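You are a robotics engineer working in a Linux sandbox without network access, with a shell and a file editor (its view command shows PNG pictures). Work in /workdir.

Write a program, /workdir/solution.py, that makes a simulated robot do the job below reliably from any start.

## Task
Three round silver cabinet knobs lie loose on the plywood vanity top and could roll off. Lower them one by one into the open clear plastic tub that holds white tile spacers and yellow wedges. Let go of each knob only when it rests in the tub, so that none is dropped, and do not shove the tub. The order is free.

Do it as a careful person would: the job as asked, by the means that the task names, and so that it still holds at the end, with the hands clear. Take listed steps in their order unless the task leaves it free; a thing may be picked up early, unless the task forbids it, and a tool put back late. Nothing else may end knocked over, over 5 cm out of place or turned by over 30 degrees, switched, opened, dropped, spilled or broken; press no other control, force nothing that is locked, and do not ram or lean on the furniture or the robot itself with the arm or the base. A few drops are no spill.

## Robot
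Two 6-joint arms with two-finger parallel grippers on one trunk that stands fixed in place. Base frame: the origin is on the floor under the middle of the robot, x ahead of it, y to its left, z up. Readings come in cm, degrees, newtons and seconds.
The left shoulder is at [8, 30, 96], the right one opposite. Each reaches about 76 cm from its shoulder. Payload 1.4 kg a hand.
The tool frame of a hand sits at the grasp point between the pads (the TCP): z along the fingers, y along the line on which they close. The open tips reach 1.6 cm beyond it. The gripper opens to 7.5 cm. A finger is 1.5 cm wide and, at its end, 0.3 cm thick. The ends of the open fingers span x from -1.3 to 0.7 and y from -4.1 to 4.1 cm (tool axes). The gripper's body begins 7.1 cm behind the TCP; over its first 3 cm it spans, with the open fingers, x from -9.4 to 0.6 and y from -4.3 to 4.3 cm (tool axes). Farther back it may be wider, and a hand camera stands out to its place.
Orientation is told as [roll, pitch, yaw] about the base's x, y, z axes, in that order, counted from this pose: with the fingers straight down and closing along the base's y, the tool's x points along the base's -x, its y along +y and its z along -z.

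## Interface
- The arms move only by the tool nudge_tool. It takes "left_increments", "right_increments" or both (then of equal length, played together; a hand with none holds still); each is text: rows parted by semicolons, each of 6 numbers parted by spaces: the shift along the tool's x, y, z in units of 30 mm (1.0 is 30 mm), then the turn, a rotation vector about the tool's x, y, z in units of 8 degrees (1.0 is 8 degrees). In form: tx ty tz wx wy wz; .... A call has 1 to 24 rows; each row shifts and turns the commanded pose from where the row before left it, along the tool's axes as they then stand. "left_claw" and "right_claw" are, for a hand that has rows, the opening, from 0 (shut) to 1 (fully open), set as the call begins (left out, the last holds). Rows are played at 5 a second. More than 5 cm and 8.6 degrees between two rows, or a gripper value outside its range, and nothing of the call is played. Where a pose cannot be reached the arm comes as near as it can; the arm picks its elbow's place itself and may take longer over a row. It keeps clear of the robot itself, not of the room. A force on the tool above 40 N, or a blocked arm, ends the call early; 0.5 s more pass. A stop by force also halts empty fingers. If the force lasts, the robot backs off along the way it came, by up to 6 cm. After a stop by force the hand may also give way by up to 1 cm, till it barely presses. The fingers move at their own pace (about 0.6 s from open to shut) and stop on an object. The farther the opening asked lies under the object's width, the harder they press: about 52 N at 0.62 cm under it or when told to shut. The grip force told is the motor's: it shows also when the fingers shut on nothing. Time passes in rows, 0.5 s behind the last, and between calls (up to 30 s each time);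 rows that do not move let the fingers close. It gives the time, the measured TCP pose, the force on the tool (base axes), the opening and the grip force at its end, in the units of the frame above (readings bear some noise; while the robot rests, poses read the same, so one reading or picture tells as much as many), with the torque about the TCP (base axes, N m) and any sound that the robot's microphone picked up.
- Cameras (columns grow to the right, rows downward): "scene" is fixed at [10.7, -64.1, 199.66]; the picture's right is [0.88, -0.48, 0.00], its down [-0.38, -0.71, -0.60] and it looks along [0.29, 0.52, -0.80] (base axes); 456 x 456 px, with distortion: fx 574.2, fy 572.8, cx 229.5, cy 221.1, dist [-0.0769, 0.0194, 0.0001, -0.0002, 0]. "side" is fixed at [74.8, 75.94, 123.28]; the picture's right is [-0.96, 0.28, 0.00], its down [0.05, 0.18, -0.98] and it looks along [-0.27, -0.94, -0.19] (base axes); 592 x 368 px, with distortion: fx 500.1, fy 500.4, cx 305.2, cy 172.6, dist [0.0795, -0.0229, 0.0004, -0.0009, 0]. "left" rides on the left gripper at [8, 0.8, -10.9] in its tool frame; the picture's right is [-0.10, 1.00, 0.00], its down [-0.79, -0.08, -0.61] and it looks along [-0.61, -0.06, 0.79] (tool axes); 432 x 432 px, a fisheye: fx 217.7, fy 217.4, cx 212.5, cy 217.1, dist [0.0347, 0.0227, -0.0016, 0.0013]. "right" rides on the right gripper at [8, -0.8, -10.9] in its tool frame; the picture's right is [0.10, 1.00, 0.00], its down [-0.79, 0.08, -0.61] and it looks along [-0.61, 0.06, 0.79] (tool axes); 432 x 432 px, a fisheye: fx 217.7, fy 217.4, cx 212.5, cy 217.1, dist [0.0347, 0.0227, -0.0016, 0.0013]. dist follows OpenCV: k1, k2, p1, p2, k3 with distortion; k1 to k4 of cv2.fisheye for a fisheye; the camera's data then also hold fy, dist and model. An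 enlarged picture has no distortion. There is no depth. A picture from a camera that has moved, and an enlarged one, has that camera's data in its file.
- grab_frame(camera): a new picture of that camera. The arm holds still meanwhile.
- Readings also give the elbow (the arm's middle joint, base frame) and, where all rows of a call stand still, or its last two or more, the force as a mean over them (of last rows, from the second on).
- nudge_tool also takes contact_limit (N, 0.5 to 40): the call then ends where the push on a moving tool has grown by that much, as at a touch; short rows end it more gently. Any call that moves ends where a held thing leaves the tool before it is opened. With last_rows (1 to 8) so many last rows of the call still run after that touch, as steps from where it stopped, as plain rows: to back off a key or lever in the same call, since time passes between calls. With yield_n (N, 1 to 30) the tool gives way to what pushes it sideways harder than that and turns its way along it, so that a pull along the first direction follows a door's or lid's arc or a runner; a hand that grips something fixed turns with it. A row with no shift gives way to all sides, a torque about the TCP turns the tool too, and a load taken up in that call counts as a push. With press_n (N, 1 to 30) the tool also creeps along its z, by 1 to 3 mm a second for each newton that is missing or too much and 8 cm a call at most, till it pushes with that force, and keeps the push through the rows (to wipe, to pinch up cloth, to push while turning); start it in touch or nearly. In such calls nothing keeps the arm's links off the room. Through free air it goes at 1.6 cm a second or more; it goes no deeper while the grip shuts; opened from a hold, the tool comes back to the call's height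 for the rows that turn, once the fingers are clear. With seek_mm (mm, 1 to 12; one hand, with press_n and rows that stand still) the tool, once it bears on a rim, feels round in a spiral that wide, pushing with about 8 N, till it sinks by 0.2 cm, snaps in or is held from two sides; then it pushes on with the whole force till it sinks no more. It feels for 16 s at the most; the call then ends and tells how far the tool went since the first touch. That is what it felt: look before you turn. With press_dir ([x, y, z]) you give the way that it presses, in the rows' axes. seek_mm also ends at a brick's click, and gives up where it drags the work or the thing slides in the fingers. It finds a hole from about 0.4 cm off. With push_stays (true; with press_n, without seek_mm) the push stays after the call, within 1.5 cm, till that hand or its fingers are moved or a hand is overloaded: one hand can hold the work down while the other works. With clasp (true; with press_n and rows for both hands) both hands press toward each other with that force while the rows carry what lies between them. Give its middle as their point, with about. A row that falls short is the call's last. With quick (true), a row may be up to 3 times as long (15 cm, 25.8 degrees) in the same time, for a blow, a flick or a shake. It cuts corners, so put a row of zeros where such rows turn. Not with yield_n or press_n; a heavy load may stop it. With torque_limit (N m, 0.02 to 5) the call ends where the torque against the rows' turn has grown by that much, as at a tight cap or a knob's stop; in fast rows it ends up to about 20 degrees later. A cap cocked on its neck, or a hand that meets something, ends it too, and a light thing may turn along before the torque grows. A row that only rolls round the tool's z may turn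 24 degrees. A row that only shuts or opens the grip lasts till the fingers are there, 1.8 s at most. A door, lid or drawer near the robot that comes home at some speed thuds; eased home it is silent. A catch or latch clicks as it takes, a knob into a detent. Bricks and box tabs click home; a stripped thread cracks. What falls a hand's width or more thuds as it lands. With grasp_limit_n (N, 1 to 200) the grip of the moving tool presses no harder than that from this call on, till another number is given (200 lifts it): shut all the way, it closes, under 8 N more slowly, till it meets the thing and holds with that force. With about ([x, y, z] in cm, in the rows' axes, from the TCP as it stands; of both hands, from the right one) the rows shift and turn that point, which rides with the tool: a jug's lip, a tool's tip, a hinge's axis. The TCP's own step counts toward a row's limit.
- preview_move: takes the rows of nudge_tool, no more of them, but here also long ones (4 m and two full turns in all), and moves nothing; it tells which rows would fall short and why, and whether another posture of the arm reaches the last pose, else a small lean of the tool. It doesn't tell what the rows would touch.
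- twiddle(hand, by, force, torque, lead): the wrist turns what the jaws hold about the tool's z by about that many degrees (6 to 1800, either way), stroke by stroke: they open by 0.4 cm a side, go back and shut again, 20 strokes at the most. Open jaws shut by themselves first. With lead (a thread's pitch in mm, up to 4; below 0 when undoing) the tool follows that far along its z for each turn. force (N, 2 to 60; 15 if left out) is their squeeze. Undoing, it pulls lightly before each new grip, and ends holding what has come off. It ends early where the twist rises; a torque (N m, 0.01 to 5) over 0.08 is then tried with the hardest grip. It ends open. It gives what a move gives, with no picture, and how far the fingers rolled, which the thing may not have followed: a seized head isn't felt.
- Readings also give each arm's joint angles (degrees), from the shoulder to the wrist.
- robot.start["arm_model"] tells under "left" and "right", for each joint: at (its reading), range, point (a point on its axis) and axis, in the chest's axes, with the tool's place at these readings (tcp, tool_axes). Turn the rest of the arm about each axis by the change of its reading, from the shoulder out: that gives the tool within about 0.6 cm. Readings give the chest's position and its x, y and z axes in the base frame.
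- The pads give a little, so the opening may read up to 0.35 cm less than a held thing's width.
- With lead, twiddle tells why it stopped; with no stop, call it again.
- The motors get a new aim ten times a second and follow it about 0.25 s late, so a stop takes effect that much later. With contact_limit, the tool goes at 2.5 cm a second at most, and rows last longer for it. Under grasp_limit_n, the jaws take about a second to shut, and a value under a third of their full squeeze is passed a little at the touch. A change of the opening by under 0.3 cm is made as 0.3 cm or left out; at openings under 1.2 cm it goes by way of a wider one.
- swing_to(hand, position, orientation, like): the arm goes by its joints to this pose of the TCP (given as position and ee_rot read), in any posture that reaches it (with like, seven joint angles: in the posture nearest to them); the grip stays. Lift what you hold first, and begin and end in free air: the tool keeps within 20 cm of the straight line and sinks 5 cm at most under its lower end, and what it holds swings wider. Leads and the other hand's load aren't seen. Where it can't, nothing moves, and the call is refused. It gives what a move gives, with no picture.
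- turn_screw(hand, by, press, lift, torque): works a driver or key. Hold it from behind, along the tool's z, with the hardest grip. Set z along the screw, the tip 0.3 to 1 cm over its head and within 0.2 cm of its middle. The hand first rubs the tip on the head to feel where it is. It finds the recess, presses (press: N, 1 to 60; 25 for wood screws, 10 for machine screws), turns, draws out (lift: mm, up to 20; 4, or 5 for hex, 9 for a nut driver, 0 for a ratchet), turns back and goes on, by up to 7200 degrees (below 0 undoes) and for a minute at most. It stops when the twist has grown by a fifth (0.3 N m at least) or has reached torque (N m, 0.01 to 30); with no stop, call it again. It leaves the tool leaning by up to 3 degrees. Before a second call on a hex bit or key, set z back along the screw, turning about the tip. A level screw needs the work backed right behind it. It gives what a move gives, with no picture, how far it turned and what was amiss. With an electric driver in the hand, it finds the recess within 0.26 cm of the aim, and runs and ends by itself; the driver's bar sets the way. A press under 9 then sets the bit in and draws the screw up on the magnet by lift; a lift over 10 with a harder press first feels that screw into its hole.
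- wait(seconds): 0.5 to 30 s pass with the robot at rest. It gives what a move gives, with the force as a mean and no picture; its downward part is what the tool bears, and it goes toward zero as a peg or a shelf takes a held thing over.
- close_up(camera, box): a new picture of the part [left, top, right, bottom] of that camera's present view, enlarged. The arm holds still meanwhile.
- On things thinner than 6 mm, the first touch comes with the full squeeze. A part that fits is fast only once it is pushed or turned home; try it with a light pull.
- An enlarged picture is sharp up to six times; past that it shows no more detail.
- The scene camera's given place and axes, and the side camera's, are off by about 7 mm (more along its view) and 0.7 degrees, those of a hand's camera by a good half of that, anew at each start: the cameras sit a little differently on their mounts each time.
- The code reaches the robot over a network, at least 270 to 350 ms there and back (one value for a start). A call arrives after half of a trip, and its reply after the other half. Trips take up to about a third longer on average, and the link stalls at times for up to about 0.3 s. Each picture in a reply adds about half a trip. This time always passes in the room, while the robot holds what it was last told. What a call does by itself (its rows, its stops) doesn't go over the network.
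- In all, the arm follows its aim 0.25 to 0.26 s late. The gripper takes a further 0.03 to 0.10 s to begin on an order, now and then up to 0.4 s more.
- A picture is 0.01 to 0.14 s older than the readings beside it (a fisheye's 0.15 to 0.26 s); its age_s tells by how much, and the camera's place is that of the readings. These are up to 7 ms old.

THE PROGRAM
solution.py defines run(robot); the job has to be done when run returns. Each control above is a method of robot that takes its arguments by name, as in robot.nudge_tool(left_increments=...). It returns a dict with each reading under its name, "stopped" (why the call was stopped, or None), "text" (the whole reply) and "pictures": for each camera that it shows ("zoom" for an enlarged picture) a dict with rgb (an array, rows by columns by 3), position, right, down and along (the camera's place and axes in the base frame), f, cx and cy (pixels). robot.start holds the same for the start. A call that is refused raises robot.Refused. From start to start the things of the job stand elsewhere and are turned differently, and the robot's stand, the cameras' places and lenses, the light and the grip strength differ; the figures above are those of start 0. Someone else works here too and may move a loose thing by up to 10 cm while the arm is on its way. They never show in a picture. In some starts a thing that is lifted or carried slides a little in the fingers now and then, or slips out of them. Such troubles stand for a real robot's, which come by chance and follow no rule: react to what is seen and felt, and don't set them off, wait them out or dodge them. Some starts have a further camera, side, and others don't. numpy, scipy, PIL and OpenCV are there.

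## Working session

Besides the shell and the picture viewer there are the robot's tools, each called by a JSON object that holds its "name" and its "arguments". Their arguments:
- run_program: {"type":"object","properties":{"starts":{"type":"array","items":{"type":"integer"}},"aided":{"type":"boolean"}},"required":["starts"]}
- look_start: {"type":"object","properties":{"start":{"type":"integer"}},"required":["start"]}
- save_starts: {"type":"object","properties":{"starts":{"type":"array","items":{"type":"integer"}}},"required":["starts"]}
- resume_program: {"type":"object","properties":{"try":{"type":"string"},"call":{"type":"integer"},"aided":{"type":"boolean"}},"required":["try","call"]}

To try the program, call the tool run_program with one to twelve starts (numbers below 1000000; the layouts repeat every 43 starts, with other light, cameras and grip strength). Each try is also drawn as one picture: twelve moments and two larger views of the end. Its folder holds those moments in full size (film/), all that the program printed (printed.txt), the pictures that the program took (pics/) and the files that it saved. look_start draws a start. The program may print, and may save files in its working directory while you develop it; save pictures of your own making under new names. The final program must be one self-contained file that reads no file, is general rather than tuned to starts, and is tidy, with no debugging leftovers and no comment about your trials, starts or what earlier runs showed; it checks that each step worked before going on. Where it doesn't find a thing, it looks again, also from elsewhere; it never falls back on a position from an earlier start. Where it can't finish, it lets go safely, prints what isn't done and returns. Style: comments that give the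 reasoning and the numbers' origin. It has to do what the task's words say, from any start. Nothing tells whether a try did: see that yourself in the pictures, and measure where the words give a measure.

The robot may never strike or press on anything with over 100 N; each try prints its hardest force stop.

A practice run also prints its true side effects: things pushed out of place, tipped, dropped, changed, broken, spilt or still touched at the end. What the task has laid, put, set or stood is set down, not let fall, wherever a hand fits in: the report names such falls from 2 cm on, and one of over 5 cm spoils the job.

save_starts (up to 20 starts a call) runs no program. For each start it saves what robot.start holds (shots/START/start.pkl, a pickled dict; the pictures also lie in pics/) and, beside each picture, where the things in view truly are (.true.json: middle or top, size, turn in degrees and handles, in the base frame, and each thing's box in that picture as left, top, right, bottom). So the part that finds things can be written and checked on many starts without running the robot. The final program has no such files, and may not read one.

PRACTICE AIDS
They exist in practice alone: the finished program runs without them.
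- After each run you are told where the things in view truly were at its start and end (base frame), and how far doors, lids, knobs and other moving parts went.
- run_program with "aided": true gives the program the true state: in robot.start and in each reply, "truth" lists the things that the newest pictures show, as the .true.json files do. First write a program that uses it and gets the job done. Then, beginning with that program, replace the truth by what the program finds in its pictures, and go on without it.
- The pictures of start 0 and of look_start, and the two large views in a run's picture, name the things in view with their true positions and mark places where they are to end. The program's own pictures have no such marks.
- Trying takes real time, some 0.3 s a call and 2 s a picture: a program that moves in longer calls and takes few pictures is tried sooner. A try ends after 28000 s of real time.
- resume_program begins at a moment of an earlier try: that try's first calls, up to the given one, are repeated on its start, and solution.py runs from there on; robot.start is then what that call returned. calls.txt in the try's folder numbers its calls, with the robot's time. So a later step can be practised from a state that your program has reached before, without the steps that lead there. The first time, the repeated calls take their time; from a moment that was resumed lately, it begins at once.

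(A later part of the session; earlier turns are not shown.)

```bash
cd /workdir; ls; wc -l src/*; cat mk.sh; cat src/a_head.py src/b_vision.py
```

```text
dev
mk.sh
pics
runs
shots
solution.py
src
src_v1
src_v2
src_v3
src_v4
src_v5
start0
v
  159 src/a_head.py
  455 src/b_vision.py
  270 src/c_arm.py
  264 src/d_plan.py
  516 src/e_job.py
   38 src/z_dev.py
 1702 total
#!/bin/sh
cd /workdir/src
if [ "$1" = final ]; then cat [a-e]_*.py | grep -v '^ *note('; else cat [a-e]_*.py z_dev.py; fi > ../solution.py
python -m pyflakes ../solution.py 2>/dev/null; python -c "import ast;ast.parse(open('/workdir/solution.py').read())"; wc -l ../solution.py
"""Lower three loose cabinet knobs, one by one, into the tub of tile spacers and wedges.

The scene camera says roughly where the knobs, the tub and the tall screw box are. A planner picks
the arm, the grip and the spot in the tub that leave the most room. The hand's own camera then
guides the fingers, because it sits on the hand and so shares the arm's errors. A knob is let go
only after the wrist has felt it touch down on the wedges, at the height where they lie.

Units: cm and degrees, in the robot's base frame.
"""

import copy
import itertools
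import math
from collections import namedtuple

import cv2
import numpy as np
from scipy.ndimage import maximum_filter
from scipy.sparse.csgraph import dijkstra
from scipy.spatial.transform import Rotation

UP = np.array([0.0, 0.0, 1.0])
SQUARE = np.eye(3)  # a frame's own axes
DOWN = np.diag([-1.0, 1.0, -1.0])  # the tool's axes at ee_rot = 0
TIP = np.array([0.7, 0.0, 1.6])  # from the TCP to between the fingers' lowest corners: a hand's pose is told there
WIDEST = 7.5  # the gripper's full opening

KNOB_COUNT = 3
TOP = 89.6  # height of the vanity; the hand camera corrects the arm's idea of it at every knob
WORK_AREA = ((30.0, 80.0), (-45.0, 55.0))  # x and y of the part of the top that the arms can reach

# The things' measured shapes. A knob is a turned part: (radius, height) from its face to its stem.
KNOB_PROFILE = np.array([(1.35, 0), (1.58, 0.4), (1.38, 0.8), (0.595, 1.2), (0.595, 2.2), (0.79, 2.5)])
KNOB_MIDDLE = np.array([0.0, 0.0, 0.9])
KNOB_RIM = np.array([0.0, 0.0, 0.4])  # the middle of its widest ring
KNOB_WAIST = np.array([0.0, 0.0, 1.25])  # halfway between its flat ends
KNOB_WIDTH = 3.16
KNOB_SLANTS = (0, 110.6, 180)  # of its axis when it rests on its face, on its side and on its stem
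KNOB_RADIUS = 1.65  # of a ball about its middle that stands in for it as an obstacle
TUB_HALF = np.array([6.5, 7.25])  # inside the rim; x runs along the wedges
TUB_HEIGHT = 7.8
TUB_WALL = 0.25
TUB_LIP = 0.8  # width of the lip, wall included
TUB_DRAFT = 0.08  # the walls lean out by so much per cm
TUB_CORNER = 1.7  # radius
SPACER_TOP = 1.9  # the wedges lie on the spacers, this high over the vanity
WEDGE_HALF = np.array([4.5, 0.95])
WEDGE_ENDS = (0.25, 1.4)  # thickness at the thin and at the thick end
WEDGES = ((-0.45, -4.82, 0), (0.37, -2.4, 178), (0.0, 0.0, -2), (-0.37, 2.4, 180), (-0.25, 4.8, 1))  # x, y, turn
BOX_HALF = np.array([5.2, 4.3])  # the screw box's green lid
BOX_HEIGHT = 17.6


# ---------------------------------------------------------------------------------------- geometry


def unit(v):
    return v / np.linalg.norm(v, axis=-1, keepdims=True)


def dot(a, b):
    return np.sum(a * b, axis=-1)


def turned(order, *angles):
    """Rotation matrices for turns about the named moving axes; the angles may be arrays."""
    angles = np.stack(np.broadcast_arrays(*angles), axis=-1)
    rotations = Rotation.from_euler(order, angles.reshape(-1, len(order)), degrees=True)
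    return rotations.as_matrix().reshape(angles.shape[:-1] + (3, 3))


def spun(rotation_vector):
    return Rotation.from_rotvec(rotation_vector).as_matrix()


def aimed(heading, tilt):
    """A hand's axes when its fingers lean from straight down by the tilt, towards the heading."""
    return turned("ZY", heading, -tilt) @ DOWN


def limited(v, length):
    return v * min(1.0, length / (np.linalg.norm(v) + 1e-9))


def bearing(v):
    return math.degrees(math.atan2(v[1], v[0]))


def combinations(*values):
    """Every combination of the values, as one flat array for each argument."""
    return [a.ravel() for a in np.meshgrid(*values, indexing="ij")]


def rounded_rectangle(xy, half, radius):
    """Signed distance from a rectangle with round corners; negative inside."""
    d = np.abs(xy) - (half - radius)
    x, y = d[..., 0], d[..., 1]
    return np.hypot(np.maximum(x, 0), np.maximum(y, 0)) + np.minimum(np.maximum(x, y), 0) - radius


def way_out(distance, point, wanted):
    """The shortest shift that takes the point at least so far from a thing, given as its distance function."""
    here = distance(point)
    return max(wanted - here, 0) * unit(distance(point + 0.01 * SQUARE) - here)


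class Pose:
    """A place and the axes there, as columns; or a whole array of them."""

    def __init__(self, at, axes):
        self.at, self.axes = np.asarray(at, float), np.asarray(axes, float)

    @staticmethod
    def standing(x, y, turn=0.0):
        return Pose([x, y, TOP], turned("Z", turn))

    @staticmethod
    def stack(poses):
        return Pose([p.at for p in poses], [p.axes for p in poses])

    def __len__(self):
        return len(self.at)

    def __getitem__(self, index):
        return Pose(self.at[index], self.axes[index])

    def __matmul__(self, other):
        return Pose(self.at + (self.axes @ other.at[..., None])[..., 0], self.axes @ other.axes)

    def inverse(self):
        return Pose(-self.at @ self.axes, self.axes.T)

    def moved(self, shift):
        return Pose(self.at + shift, self.axes)

    def turned_about(self, pivot, rotation):
        return Pose(pivot + rotation @ (self.at - pivot), rotation @ self.axes)

    def place(self, points):
        """Own coordinates to outer ones."""
        if np.ndim(points) == 1:
            return self.at + self.axes @ points
        return self.at[..., None, :] + points @ np.swapaxes(self.axes, -1, -2)

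    def local(self, points):
        """Outer coordinates to own ones."""
        return (points - self.at) @ self.axes

    def towards(self, other, share):
        turn = Rotation.from_matrix(other.axes @ np.swapaxes(self.axes, -1, -2)).as_rotvec()
        return Pose(self.at + share * (other.at - self.at), spun(share * turn) @ self.axes)

    def angle_to(self, other):
        return np.degrees(np.arccos(np.clip((np.sum(self.axes * other.axes, axis=(-2, -1)) - 1) / 2, -1, 1)))

    def line_to(self, other, step, turn_step):
        """Evenly spaced poses from this one to the other, both included."""
        count = max(np.linalg.norm(other.at - self.at) / step, self.angle_to(other) / turn_step, 1)
        return self.towards(other, np.linspace(0, 1, math.ceil(count) + 1)[:, None])


# ---------------------------------------------------------------------------------------- pictures


class View:
    """A camera at a pose, with the picture that it took there."""

    def __init__(self, picture, pose=None):
        self.picture = picture
        self.rgb = np.asarray(picture["rgb"], np.float32)
        self.size = np.array(self.rgb.shape[1::-1])
        axes = np.transpose([picture[name] for name in ("right", "down", "along")])
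        self.pose = pose or Pose(picture["position"], Rotation.from_matrix(axes).as_matrix())
        self.focal = np.array([picture["f"], picture.get("fy", picture["f"])])
        self.centre = np.array([picture["cx"], picture["cy"]])
        self.fisheye = picture.get("model") == "fisheye"
        # Only the radial terms count: the tangential ones move no pixel by a tenth of its width.
        dist = picture.get("dist")
        self.dist = [0] * 4 if dist is None else list(dist[:4]) if self.fisheye else [dist[0], dist[1], dist[4], 0]

    def stretch(self, radius):
        return np.polyval(self.dist[::-1] + [1], np.minimum(radius, 1.5) ** 2)

    def project(self, points):
        c = self.pose.local(points)
        aside = np.hypot(c[..., 0], c[..., 1]) + 1e-9
        radius = np.arctan2(aside, c[..., 2]) if self.fisheye else aside / np.maximum(c[..., 2], 1e-3)
        return self.centre + self.focal * c[..., :2] * (radius * self.stretch(radius) / aside)[..., None]

    def rays(self, pixels):
        d = (pixels - self.centre) / self.focal
        seen = radius = np.linalg.norm(d, axis=-1) + 1e-9
        for _ in range(8):
            radius = seen / self.stretch(radius)
        angle = radius if self.fisheye else np.arctan(radius)
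        ray = np.concatenate([d * (np.sin(angle) / seen)[..., None], np.cos(angle)[..., None]], axis=-1)
        return ray @ self.pose.axes.T

    def shows(self, pixels):
        inside = np.all((pixels > 2) & (pixels < self.size - 3), axis=-1)
        if self.fisheye:  # its corners are black
            inside &= np.linalg.norm(pixels - self.centre, axis=-1) < 1.12 * self.focal[0]
        return inside

    def scale(self, point):
        """Pixels per cm at that point."""
        across = 0.5 * unit(np.cross(point - self.pose.at, self.pose.axes[:, 1]))
        return float(np.linalg.norm(self.project(point + across) - self.project(point - across)))

    def tints(self):
        """Redness, warmth and light. As logarithms of ratios the first two ignore shade and exposure."""
        r, g, b = np.moveaxis(np.log(cv2.GaussianBlur(self.rgb, (0, 0), 0.6) + 10), -1, 0)
        return r - g, g - b, g

    def yellow(self, low=0.1, high=1.0):
        # Before scaling: wood -0.15, white 0, the cloth 0.4, wedges 1.1 and about 0.5 where they shine.
        redness, warmth, _ = self.tints()
        return np.clip((warmth - 1.5 * redness - low) / (high - low), 0, 1) * np.clip((redness + 0.1) / 0.1, 0, 1)

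    def green(self):
        # The lid has a redness of -0.1 to -0.35 and a warmth of 0.4; blue things have less warmth.
        redness, warmth, _ = self.tints()
        return np.clip(np.minimum(0.02 - redness, warmth - 0.05) / 0.15, 0, 1)

    def from_above(self, image, level):
        """The image laid out on a level over the work area, and which of its cells are in view."""
        pixels = self.project(np.dstack([GRID, np.full(GRID.shape[:2], level)]))
        seen = self.shows(pixels)
        return sample(image, np.where(seen[..., None], pixels, -5)), seen


CELL = 0.25
GRID = np.stack(np.meshgrid(*[np.arange(low, high, CELL) for low, high in WORK_AREA], indexing="ij"), axis=-1)


def sample(image, pixels):
    maps = pixels.astype(np.float32).reshape(-1, pixels.shape[-2], 2)
    return cv2.remap(image, maps, None, cv2.INTER_LINEAR).reshape(pixels.shape[:-1] + image.shape[2:])


def contrast(plan, stencil, turn=0.0):
    """For each cell: the plan's mean over a stencil's inside, less its mean over the surround."""
    span = np.arange(-9, 9.01, CELL)
    xy = np.stack(np.meshgrid(span, span, indexing="ij"), axis=-1) @ turned("Z", turn)[:2, :2]
    inside, around = stencil(xy)
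    kernel = inside / inside.sum() - around / around.sum()
    return cv2.filter2D(plan, -1, kernel, borderType=cv2.BORDER_CONSTANT)


def best_match(plan, stencil):
    """Where, and turned how, a stencil that is alike after half a turn fits best; and how well."""
    turns = np.arange(0, 180, 5)
    scores = np.array([contrast(plan, stencil, turn) for turn in turns])
    k, i, j = np.unravel_index(scores.argmax(), scores.shape)
    return Pose.standing(*GRID[i, j], turns[k]), scores.max()


class Edges:
    """How sharply an image changes across a given direction, softly limited to 0..1.

    With one channel the image has to fall in that direction; with more, any change counts."""

    def __init__(self, image, blur, weak):
        image = cv2.GaussianBlur(np.atleast_3d(image), (0, 0), blur)
        self.slopes = [np.atleast_3d(cv2.Sobel(image, -1, *order, scale=blur / 8)) for order in ((1, 0), (0, 1))]
        self.weak = weak

    def across(self, pixels, normals):
        """The change across the direction, and the change along the edge."""
        gx, gy = (sample(slope, pixels) for slope in self.slopes)
        nx, ny = normals[..., :1].astype(np.float32), normals[..., 1:].astype(np.float32)
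        across, along = gx * nx + gy * ny, gx * ny - gy * nx
        if across.shape[-1] == 1:
            return np.maximum(-across[..., 0], 0), np.abs(along[..., 0])
        return np.linalg.norm(across, axis=-1), np.linalg.norm(along, axis=-1)


def by_score(match):
    return match[1]


class Shape:
    """A rigid thing that is found by laying its outline on a picture's edges."""

    middle = np.zeros(3)
    weak = 1.0  # an edge of this slope counts half

    def __init__(self, view):
        self.view = view
        self.image = self.feature()

    def feature(self):
        """The image in which the thing has edges."""
        raise NotImplementedError

    def outline(self, eye):
        """Edge points seen from that eye and their tangents, in own coordinates."""
        raise NotImplementedError

    def drawn(self, pose):
        """The outline's points in the room and in the picture, and its normals in the picture."""
        points, tangents = self.outline(pose.local(self.view.pose.at))
        pixels = self.view.project(pose.place(points))
        along = unit(self.view.project(pose.place(points + 0.02 * tangents)) - pixels)
        return pose.place(points), pixels, np.c_[-along[:, 1], along[:, 0]]

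    def agreement(self, edges, pixels, normals):
        """0 to 1 for each point of an outline: whether it lies on an edge that runs its way."""
        across, along = edges.across(pixels, normals)
        return np.maximum(across - along, 0) / (across + self.weak)

    def score(self, pose):
        """The agreement in the outline's weakest directions; a straight edge or a corner lacks some."""
        _, pixels, normals = self.drawn(pose)
        edges = Edges(self.image, max(1.0, 0.05 * self.view.scale(pose.place(self.middle))), self.weak)
        sectors = (np.degrees(np.arctan2(normals[:, 1], normals[:, 0])) // 30 % 6).astype(int)
        sums = np.bincount(sectors, self.agreement(edges, pixels, normals), 6)
        return float(np.sort(sums / np.maximum(np.bincount(sectors, minlength=6), 1))[:3].mean())

    def search(self, poses, reach, ranges=(1.0,)):
        """The poses, best first, each slid across the view by up to reach and tried at several ranges."""
        eye = self.view.pose.at
        scale = self.view.scale(poses[0].place(self.middle))
        edges = Edges(self.image, max(1.0, 0.06 * scale), self.weak)
        steps = np.arange(-reach * scale, reach * scale, max(1.0, 0.07 * scale))
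        shifts = np.stack(combinations(steps, steps), axis=-1)

        def slid(pose, share):
            middle = eye + share * (pose.place(self.middle) - eye)
            trial = pose.moved(middle - pose.place(self.middle))
            _, pixels, normals = self.drawn(trial)
            scores = self.agreement(edges, pixels + shifts[:, None], normals).mean(axis=1)
            ray = self.view.rays(self.view.project(middle) + shifts[scores.argmax()])
            return trial.moved(eye + ray * np.linalg.norm(middle - eye) - middle), scores.max()

        trials = [max((slid(pose, share) for share in ranges), key=by_score) for pose in poses]
        return [pose for pose, _ in sorted(trials, key=by_score, reverse=True)]

    def fit(self, pose, reaches, shift, tilt, turn):
        """Refine the pose on edges that lie within ever shorter reach of the outline.

        shift, tilt and turn say how far the given pose may be off. Also gives the share of the
        outline in view that ends on an edge."""
        scale = self.view.scale(pose.place(self.middle))
        # Neighbouring points share their errors, so each counts as if it were 0.15 cm off.
        prior = np.diag((0.15 * scale / np.r_[[shift] * 3, np.radians([tilt, tilt, turn])]) ** 2)
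        total = np.zeros(6)
        for reach in reaches:
            span = max(1.5, reach * scale)
            edges = Edges(self.image, max(0.8, 0.025 * scale, 0.15 * span), self.weak)
            points, pixels, normals = self.drawn(pose)
            steps = np.linspace(-span, span, 25)
            slope, _ = edges.across(pixels[:, None] + steps[:, None] * normals[:, None], normals[:, None])
            peak = np.argmax(slope * np.exp(-((steps / span) ** 2)), axis=1)
            crest = (np.abs(steps - steps[peak, None]) <= max(1.0, span / 11)) * slope**4 + 1e-15
            offsets = crest @ steps / crest.sum(axis=1)
            strength = slope[np.arange(len(peak)), peak]
            strength = strength / (strength + self.weak) * self.view.shows(pixels)

            middle = pose.place(self.middle)
            motions = list(SQUARE) + [np.cross(axis, points - middle) for axis in pose.axes.T]
            jacobian = np.transpose([dot(self.view.project(points + m / 1e3) - pixels, normals) * 1e3 for m in motions])
            step = np.zeros(6)
            for tolerance in (0.5, 0.5, 0.25, 0.25, 0.25):
                weights = strength / (1 + ((offsets - jacobian @ step) / max(0.5, tolerance * span)) ** 2)
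                weighted = jacobian.T * weights
                step = np.linalg.solve(weighted @ jacobian + prior, weighted @ offsets - prior @ total)
            total += step
            pose = pose.turned_about(middle, spun(pose.axes @ step[3:])).moved(step[:3])
        on_edge = np.abs(offsets - jacobian @ step) < max(0.8, 0.5 * span)
        return pose, float(np.mean(strength * on_edge) / max(self.view.shows(pixels).mean(), 0.6))


class KnobShape(Shape):
    middle = KNOB_MIDDLE
    weak = 2.0

    def feature(self):
        # The metal mirrors its surroundings, so neither the colour nor the sign of an edge is known.
        return cv2.cvtColor(self.view.rgb / 255, cv2.COLOR_RGB2Lab) * np.float32([1, 1.5, 1.5])

    def outline(self, eye):
        sight = unit(eye - self.middle)
        profile = np.vstack([(0, 0), KNOB_PROFILE, (0, KNOB_PROFILE[-1, 1])])
        facets = np.diff(profile, axis=0)
        facing = math.atan2(sight[1], sight[0])
        points, tangents = [], []
        for k, (radius, height) in enumerate(KNOB_PROFILE):
            angle = facing + 0.05 + np.linspace(-np.pi, np.pi, int(20 * radius) + 8, endpoint=False)
            out = np.c_[np.cos(angle), np.sin(angle), 0 * angle]
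            below, above = (dz * out @ sight - dr * sight[2] > 0 for dr, dz in facets[k : k + 2])
            # Rings 2 and 4 are soft bends, which show only as part of the silhouette.
            shown = below ^ above if k in (2, 4) else below | above
            points.append(radius * out[shown] + height * UP)
            tangents.append(np.cross(UP, out[shown]))
        for start, (dr, dz) in zip(KNOB_PROFILE[1:-1], facets[2:-1]):
            cosine = dr * sight[2] / (dz * math.hypot(*sight[:2]) + 1e-9)
            if abs(cosine) < 0.95:
                count = int(math.hypot(dr, dz) / 0.18)
                radius, height = (start + np.outer((np.arange(count) + 0.5) / count, (dr, dz))).T
                for angle in facing + np.array([1, -1]) * math.acos(cosine):
                    out = np.array([math.cos(angle), math.sin(angle), 0])
                    points.append(np.outer(radius, out) + np.outer(height, UP))
                    tangents.append(np.tile(unit(dr * out + dz * UP), (count, 1)))
        points, tangents = np.vstack(points), np.vstack(tangents)
        ray = points[:, None] + np.arange(0.1, 3.5, 0.1)[:, None] * sight
        solid = np.interp(ray[..., 2], KNOB_PROFILE[:, 1], KNOB_PROFILE[:, 0], left=0, right=0)
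        clear = np.all(np.hypot(ray[..., 0], ray[..., 1]) > solid - 0.02, axis=1)
        return points[clear], tangents[clear]


class FingerShape(Shape):
    """The last 2 cm of the wide open fingers, in the hand's frame."""

    middle = np.array([-0.7, 0.0, -1.0])
    weak = 0.15

    def feature(self):
        return -np.log(self.view.rgb.max(axis=2) + 12)

    def outline(self, eye):
        lines = [((-1.12, 0, 0), (-2.5, 0, -1.55), 10), ((0.16, 0.57, -2), (0, 0.3, 0), 10), ((0, 0.23, 0), (0, 0.12, 0), 6)]
        points, tangents = [], []
        for side in (1, -1):
            for start, end, count in lines:
                start, end = ((np.array(p) + [0, WIDEST / 2, 0]) * [1, side, 1] for p in (start, end))
                points.append(start + np.outer((np.arange(count) + 0.5) / count, end - start))
                tangents.append(np.tile(side * unit(end - start), (count, 1)))
        return np.vstack(points), np.vstack(tangents)


def wedge_poses():
    return [Pose([x, y, SPACER_TOP], turned("Z", turn)) for x, y, turn in WEDGES]


def wedge_thickness(x):
    return np.interp(x, [-WEDGE_HALF[0], WEDGE_HALF[0]], WEDGE_ENDS)


def fill_height(points):
    """The height of the tub's contents under the points, all in the tub's frame."""
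    height = np.full(points.shape[:-1], SPACER_TOP)
    for wedge in wedge_poses():
        local = wedge.local(points)
        height += np.all(np.abs(local[..., :2]) < WEDGE_HALF, axis=-1) * wedge_thickness(local[..., 0])
    return height


class TubShape(Shape):
    """The clear tub hardly shows, so it is found by the silhouette of the yellow wedges in it."""

    middle = np.array([0.0, 0.0, SPACER_TOP + 0.7])
    weak = 0.06

    def __init__(self, view, knobs):
        super().__init__(view)
        self.knobs = knobs  # in the tub's frame; they hide some of the outline

    def feature(self):
        # With the scale ending below the wedges' palest parts, gloss and the tub's wall shift no edge.
        return self.view.yellow(-0.1, 0.4)

    @staticmethod
    def stencil(xy):
        block = rounded_rectangle(xy, np.array([4.5, 5.75]), 0)
        stripes = np.abs((xy[..., 1] + 1.2) % 2.4 - 1.2) < WEDGE_HALF[1]
        return (block < 0) & stripes, ((block > 0.4) & (block < 2.2)) | ((block < 0) & ~stripes)

    @staticmethod
    def covered(eye, points):
        """Whether the rays from the eye through the points meet a wedge."""
        slope = (WEDGE_ENDS[1] - WEDGE_ENDS[0]) / (2 * WEDGE_HALF[0])
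        faces = np.array([(1, 0, 0), (-1, 0, 0), (0, 1, 0), (0, -1, 0), (0, 0, -1), (-slope, 0, 1)])
        levels = np.r_[np.repeat(WEDGE_HALF, 2), 0, np.mean(WEDGE_ENDS)]
        hit = np.zeros(len(points), bool)
        for wedge in wedge_poses():
            closing = (points - eye) @ wedge.axes @ faces.T + 1e-12
            crossing = (levels - faces @ wedge.local(eye)) / closing
            hit |= np.where(closing < 0, crossing, 0).max(axis=1) < np.where(closing > 0, crossing, np.inf).min(axis=1)
        return hit

    def outline(self, eye):
        top = np.array([(-1, -1), (1, -1), (1, 1), (-1, 1)]) * WEDGE_HALF
        corners = np.r_[np.c_[top, np.zeros(4)], np.c_[top, wedge_thickness(top[:, 0])]]
        pairs = [pair for k in range(4) for pair in ((k, (k + 1) % 4), (4 + k, 4 + (k + 1) % 4), (k, 4 + k))]
        points, tangents = [], []
        for wedge in wedge_poses():
            for start, end in wedge.place(corners)[np.array(pairs)]:
                # The short ends alone fix the place along the wedges, so they get more points per cm.
                count = min(14, int(np.linalg.norm(end - start) / 0.3))
                points.append(start + np.outer((np.arange(count) + 0.5) / max(count, 1), end - start))
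                tangents.append(np.tile(unit(end - start), (count, 1)))
        points, tangents = np.vstack(points), np.vstack(tangents)
        aside = unit(np.cross(points - eye, tangents))
        left, right = (self.covered(eye, points + s * 0.03 * aside) for s in (1, -1))
        # Gaps under 0.2 cm wide blur away.
        outward = np.where(right, 1, -1)[:, None]
        keep = (left ^ right) & ~self.covered(eye, points + 0.2 * outward * aside)
        for knob in self.knobs:
            keep &= np.linalg.norm(np.cross(knob.place(KNOB_MIDDLE) - eye, unit(points - eye)), axis=1) > KNOB_RADIUS
        return points[keep], (outward * tangents)[keep]


def stands(thing):
    return thing.axes[2, 2] > 0.5


def resting(seen):
    """The nearest pose in which a thing rests on the vanity: upright, or a knob that has toppled."""
    if stands(seen):
        return Pose.standing(*seen.at[:2], bearing(seen.axes[:, 0]))
    slant = min(KNOB_SLANTS[1:], key=lambda slant: abs(math.cos(math.radians(slant)) - seen.axes[2, 2]))
    return toppled(seen, bearing(seen.axes[:, 2]), slant)


def toppled(knob, heading, slant):
    """The knob turned about its middle, and set on the vanity."""
    axes = turned("ZY", heading, slant)
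    knob = Pose(knob.place(KNOB_MIDDLE) - axes @ KNOB_MIDDLE, axes)
    return knob.moved(UP * (TOP - lowest_point(knob)))


def lowest_point(knobs):
    """The height of the lowest point of knobs in any attitude."""
    upright = knobs.axes[..., 2, 2, None]
    rings = KNOB_PROFILE[:, 1] * upright - KNOB_PROFILE[:, 0] * np.sqrt(np.maximum(1 - upright**2, 0))
    return knobs.at[..., 2] + rings.min(axis=-1)


def on_vanity(view, seen, middle):
    """A far thing's range is better told by the vanity's height than by its size in the picture."""
    ray = seen.place(middle) - view.pose.at
    return resting(seen.moved(ray * (resting(seen).place(middle) - seen.place(middle))[2] / ray[2]))


def match_knob(view, guesses, reach, ranges=(1.0,)):
    """The knob within reach of one of the guesses in a close-up, and the quality of the match."""
    shape = KnobShape(view)

    def refined(start):
        knob, _ = shape.fit(start, (0.3, 0.2, 0.12, 0.08, 0.08), shift=1, tilt=6, turn=0.01)
        return knob, shape.score(knob)

    # The search is coarse in range, so a guess that is already good may end better without it.
    best = max(map(refined, shape.search(guesses, reach, ranges)[:4] + guesses[:1]), key=by_score)
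    return max(best, refined(best[0]), key=by_score)


def attitudes(knob):
    """A knob at the same place on the vanity, in all the ways that it can rest."""
    on_face, on_side, on_stem = KNOB_SLANTS
    ways = [(0, on_face), (0, on_stem)] + [(heading, on_side) for heading in range(0, 360, 10)]
    return [toppled(knob, *way) for way in ways]


def match_tub(view, guesses, knobs, tilt):
    """The tub, with these knobs in it, near one of the guesses; and the quality of the match."""
    shape = TubShape(view, knobs)
    fits = [shape.fit(pose, (1.2, 0.8, 0.5, 0.3, 0.2, 0.15), shift=2, tilt=tilt, turn=10) for pose in guesses]
    fits.append(shape.fit(guesses[0], (0.4, 0.3, 0.2, 0.15), shift=2, tilt=tilt, turn=10))
    return max(fits, key=by_score)


def guess_tub(view, known):
    """The tub roughly, by its block of wedges, in each quarter turn that is near the one known."""
    plan, _ = view.from_above(view.yellow(), TOP + TubShape.middle[2])
    tub, score = best_match(plan, TubShape.stencil)
    if score < 0.2:  # the wedges score 0.3 to 0.75, the yellow cloth up to 0.13
        return []
    turns = [tub @ Pose(np.zeros(3), turned("Z", turn)) for turn in (0, 90, 180, 270)]
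    return [tub for tub in turns if known is None or tub.angle_to(known) <= 91]


def tub_stayed(view, tub):
    """Whether wedges show within the tub's rim and none outside it, however they are shifted or hidden."""
    plan, _ = view.from_above(view.yellow(), TOP + TubShape.middle[2])
    beyond = rounded_rectangle((GRID - tub.at[:2]) @ tub.axes[:2, :2], TUB_HALF, TUB_CORNER)
    area = (plan > 0.6) * CELL**2
    note("stayed", area[beyond < 0].sum(), area[(beyond > 0) & (beyond < 10)].sum())
    # They cover 85 square cm, and a move by 2.5 cm puts about 4 of them beyond the rim.
    return area[beyond < 0].sum() > 3 and area[(beyond > 0) & (beyond < 10)].sum() < 1.5


def find_box(view):
    """The screw box, by the green frame of its lid."""

    def stencil(xy):
        d = rounded_rectangle(xy, BOX_HALF, 0)
        return (d < 0) & (d > -0.9), ((d > 1) & (d < 2.5)) | ((d < -1.8) & (d > -3))

    plan, _ = view.from_above(view.green(), TOP + BOX_HEIGHT)
    return best_match(plan, stencil)


def knob_candidates(view):
    """Places where a knob-sized blob differs from the wood around it, likeliest first."""

    def stencil(xy):
        r = np.linalg.norm(xy, axis=-1)
        return r < 1.4, (r > 2.3) & (r < 3.3)

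    plan, seen = view.from_above(np.dstack(view.tints()), TOP + KNOB_MIDDLE[2])
    redness, warmth, light = np.moveaxis(plan, -1, 0)
    wood = np.float32((redness > 0.2) & (warmth > 0.15) & (warmth < 0.7) & (light > 4.3))
    nearby = cv2.GaussianBlur(wood, (0, 0), 3 / CELL)
    ground = cv2.GaussianBlur(plan * wood[..., None], (0, 0), 3 / CELL) / (nearby[..., None] + 1e-6)
    # The metal is about 0.2 less tinted than the wood, or darker.
    odd = np.clip(np.linalg.norm(np.maximum(ground - plan, 0) / np.float32([0.2, 0.2, 0.8]), axis=-1), 0, 1)
    # Its highlights tell a knob from the corner of a big, evenly dark or white thing.
    window = (int(2 / CELL),) * 2
    sparkle = np.sqrt(np.maximum(cv2.blur(light**2, window) - cv2.blur(light, window) ** 2, 0))
    score = contrast(odd, stencil) * np.clip(sparkle / 0.35, 0.3, 1) * (nearby > 0.2) * seen
    peaks = (score == maximum_filter(score, int(3 / CELL))) & (score > 0.2)
    return [Pose.standing(x, y) for x, y in GRID[peaks][np.argsort(-score[peaks])]]
```

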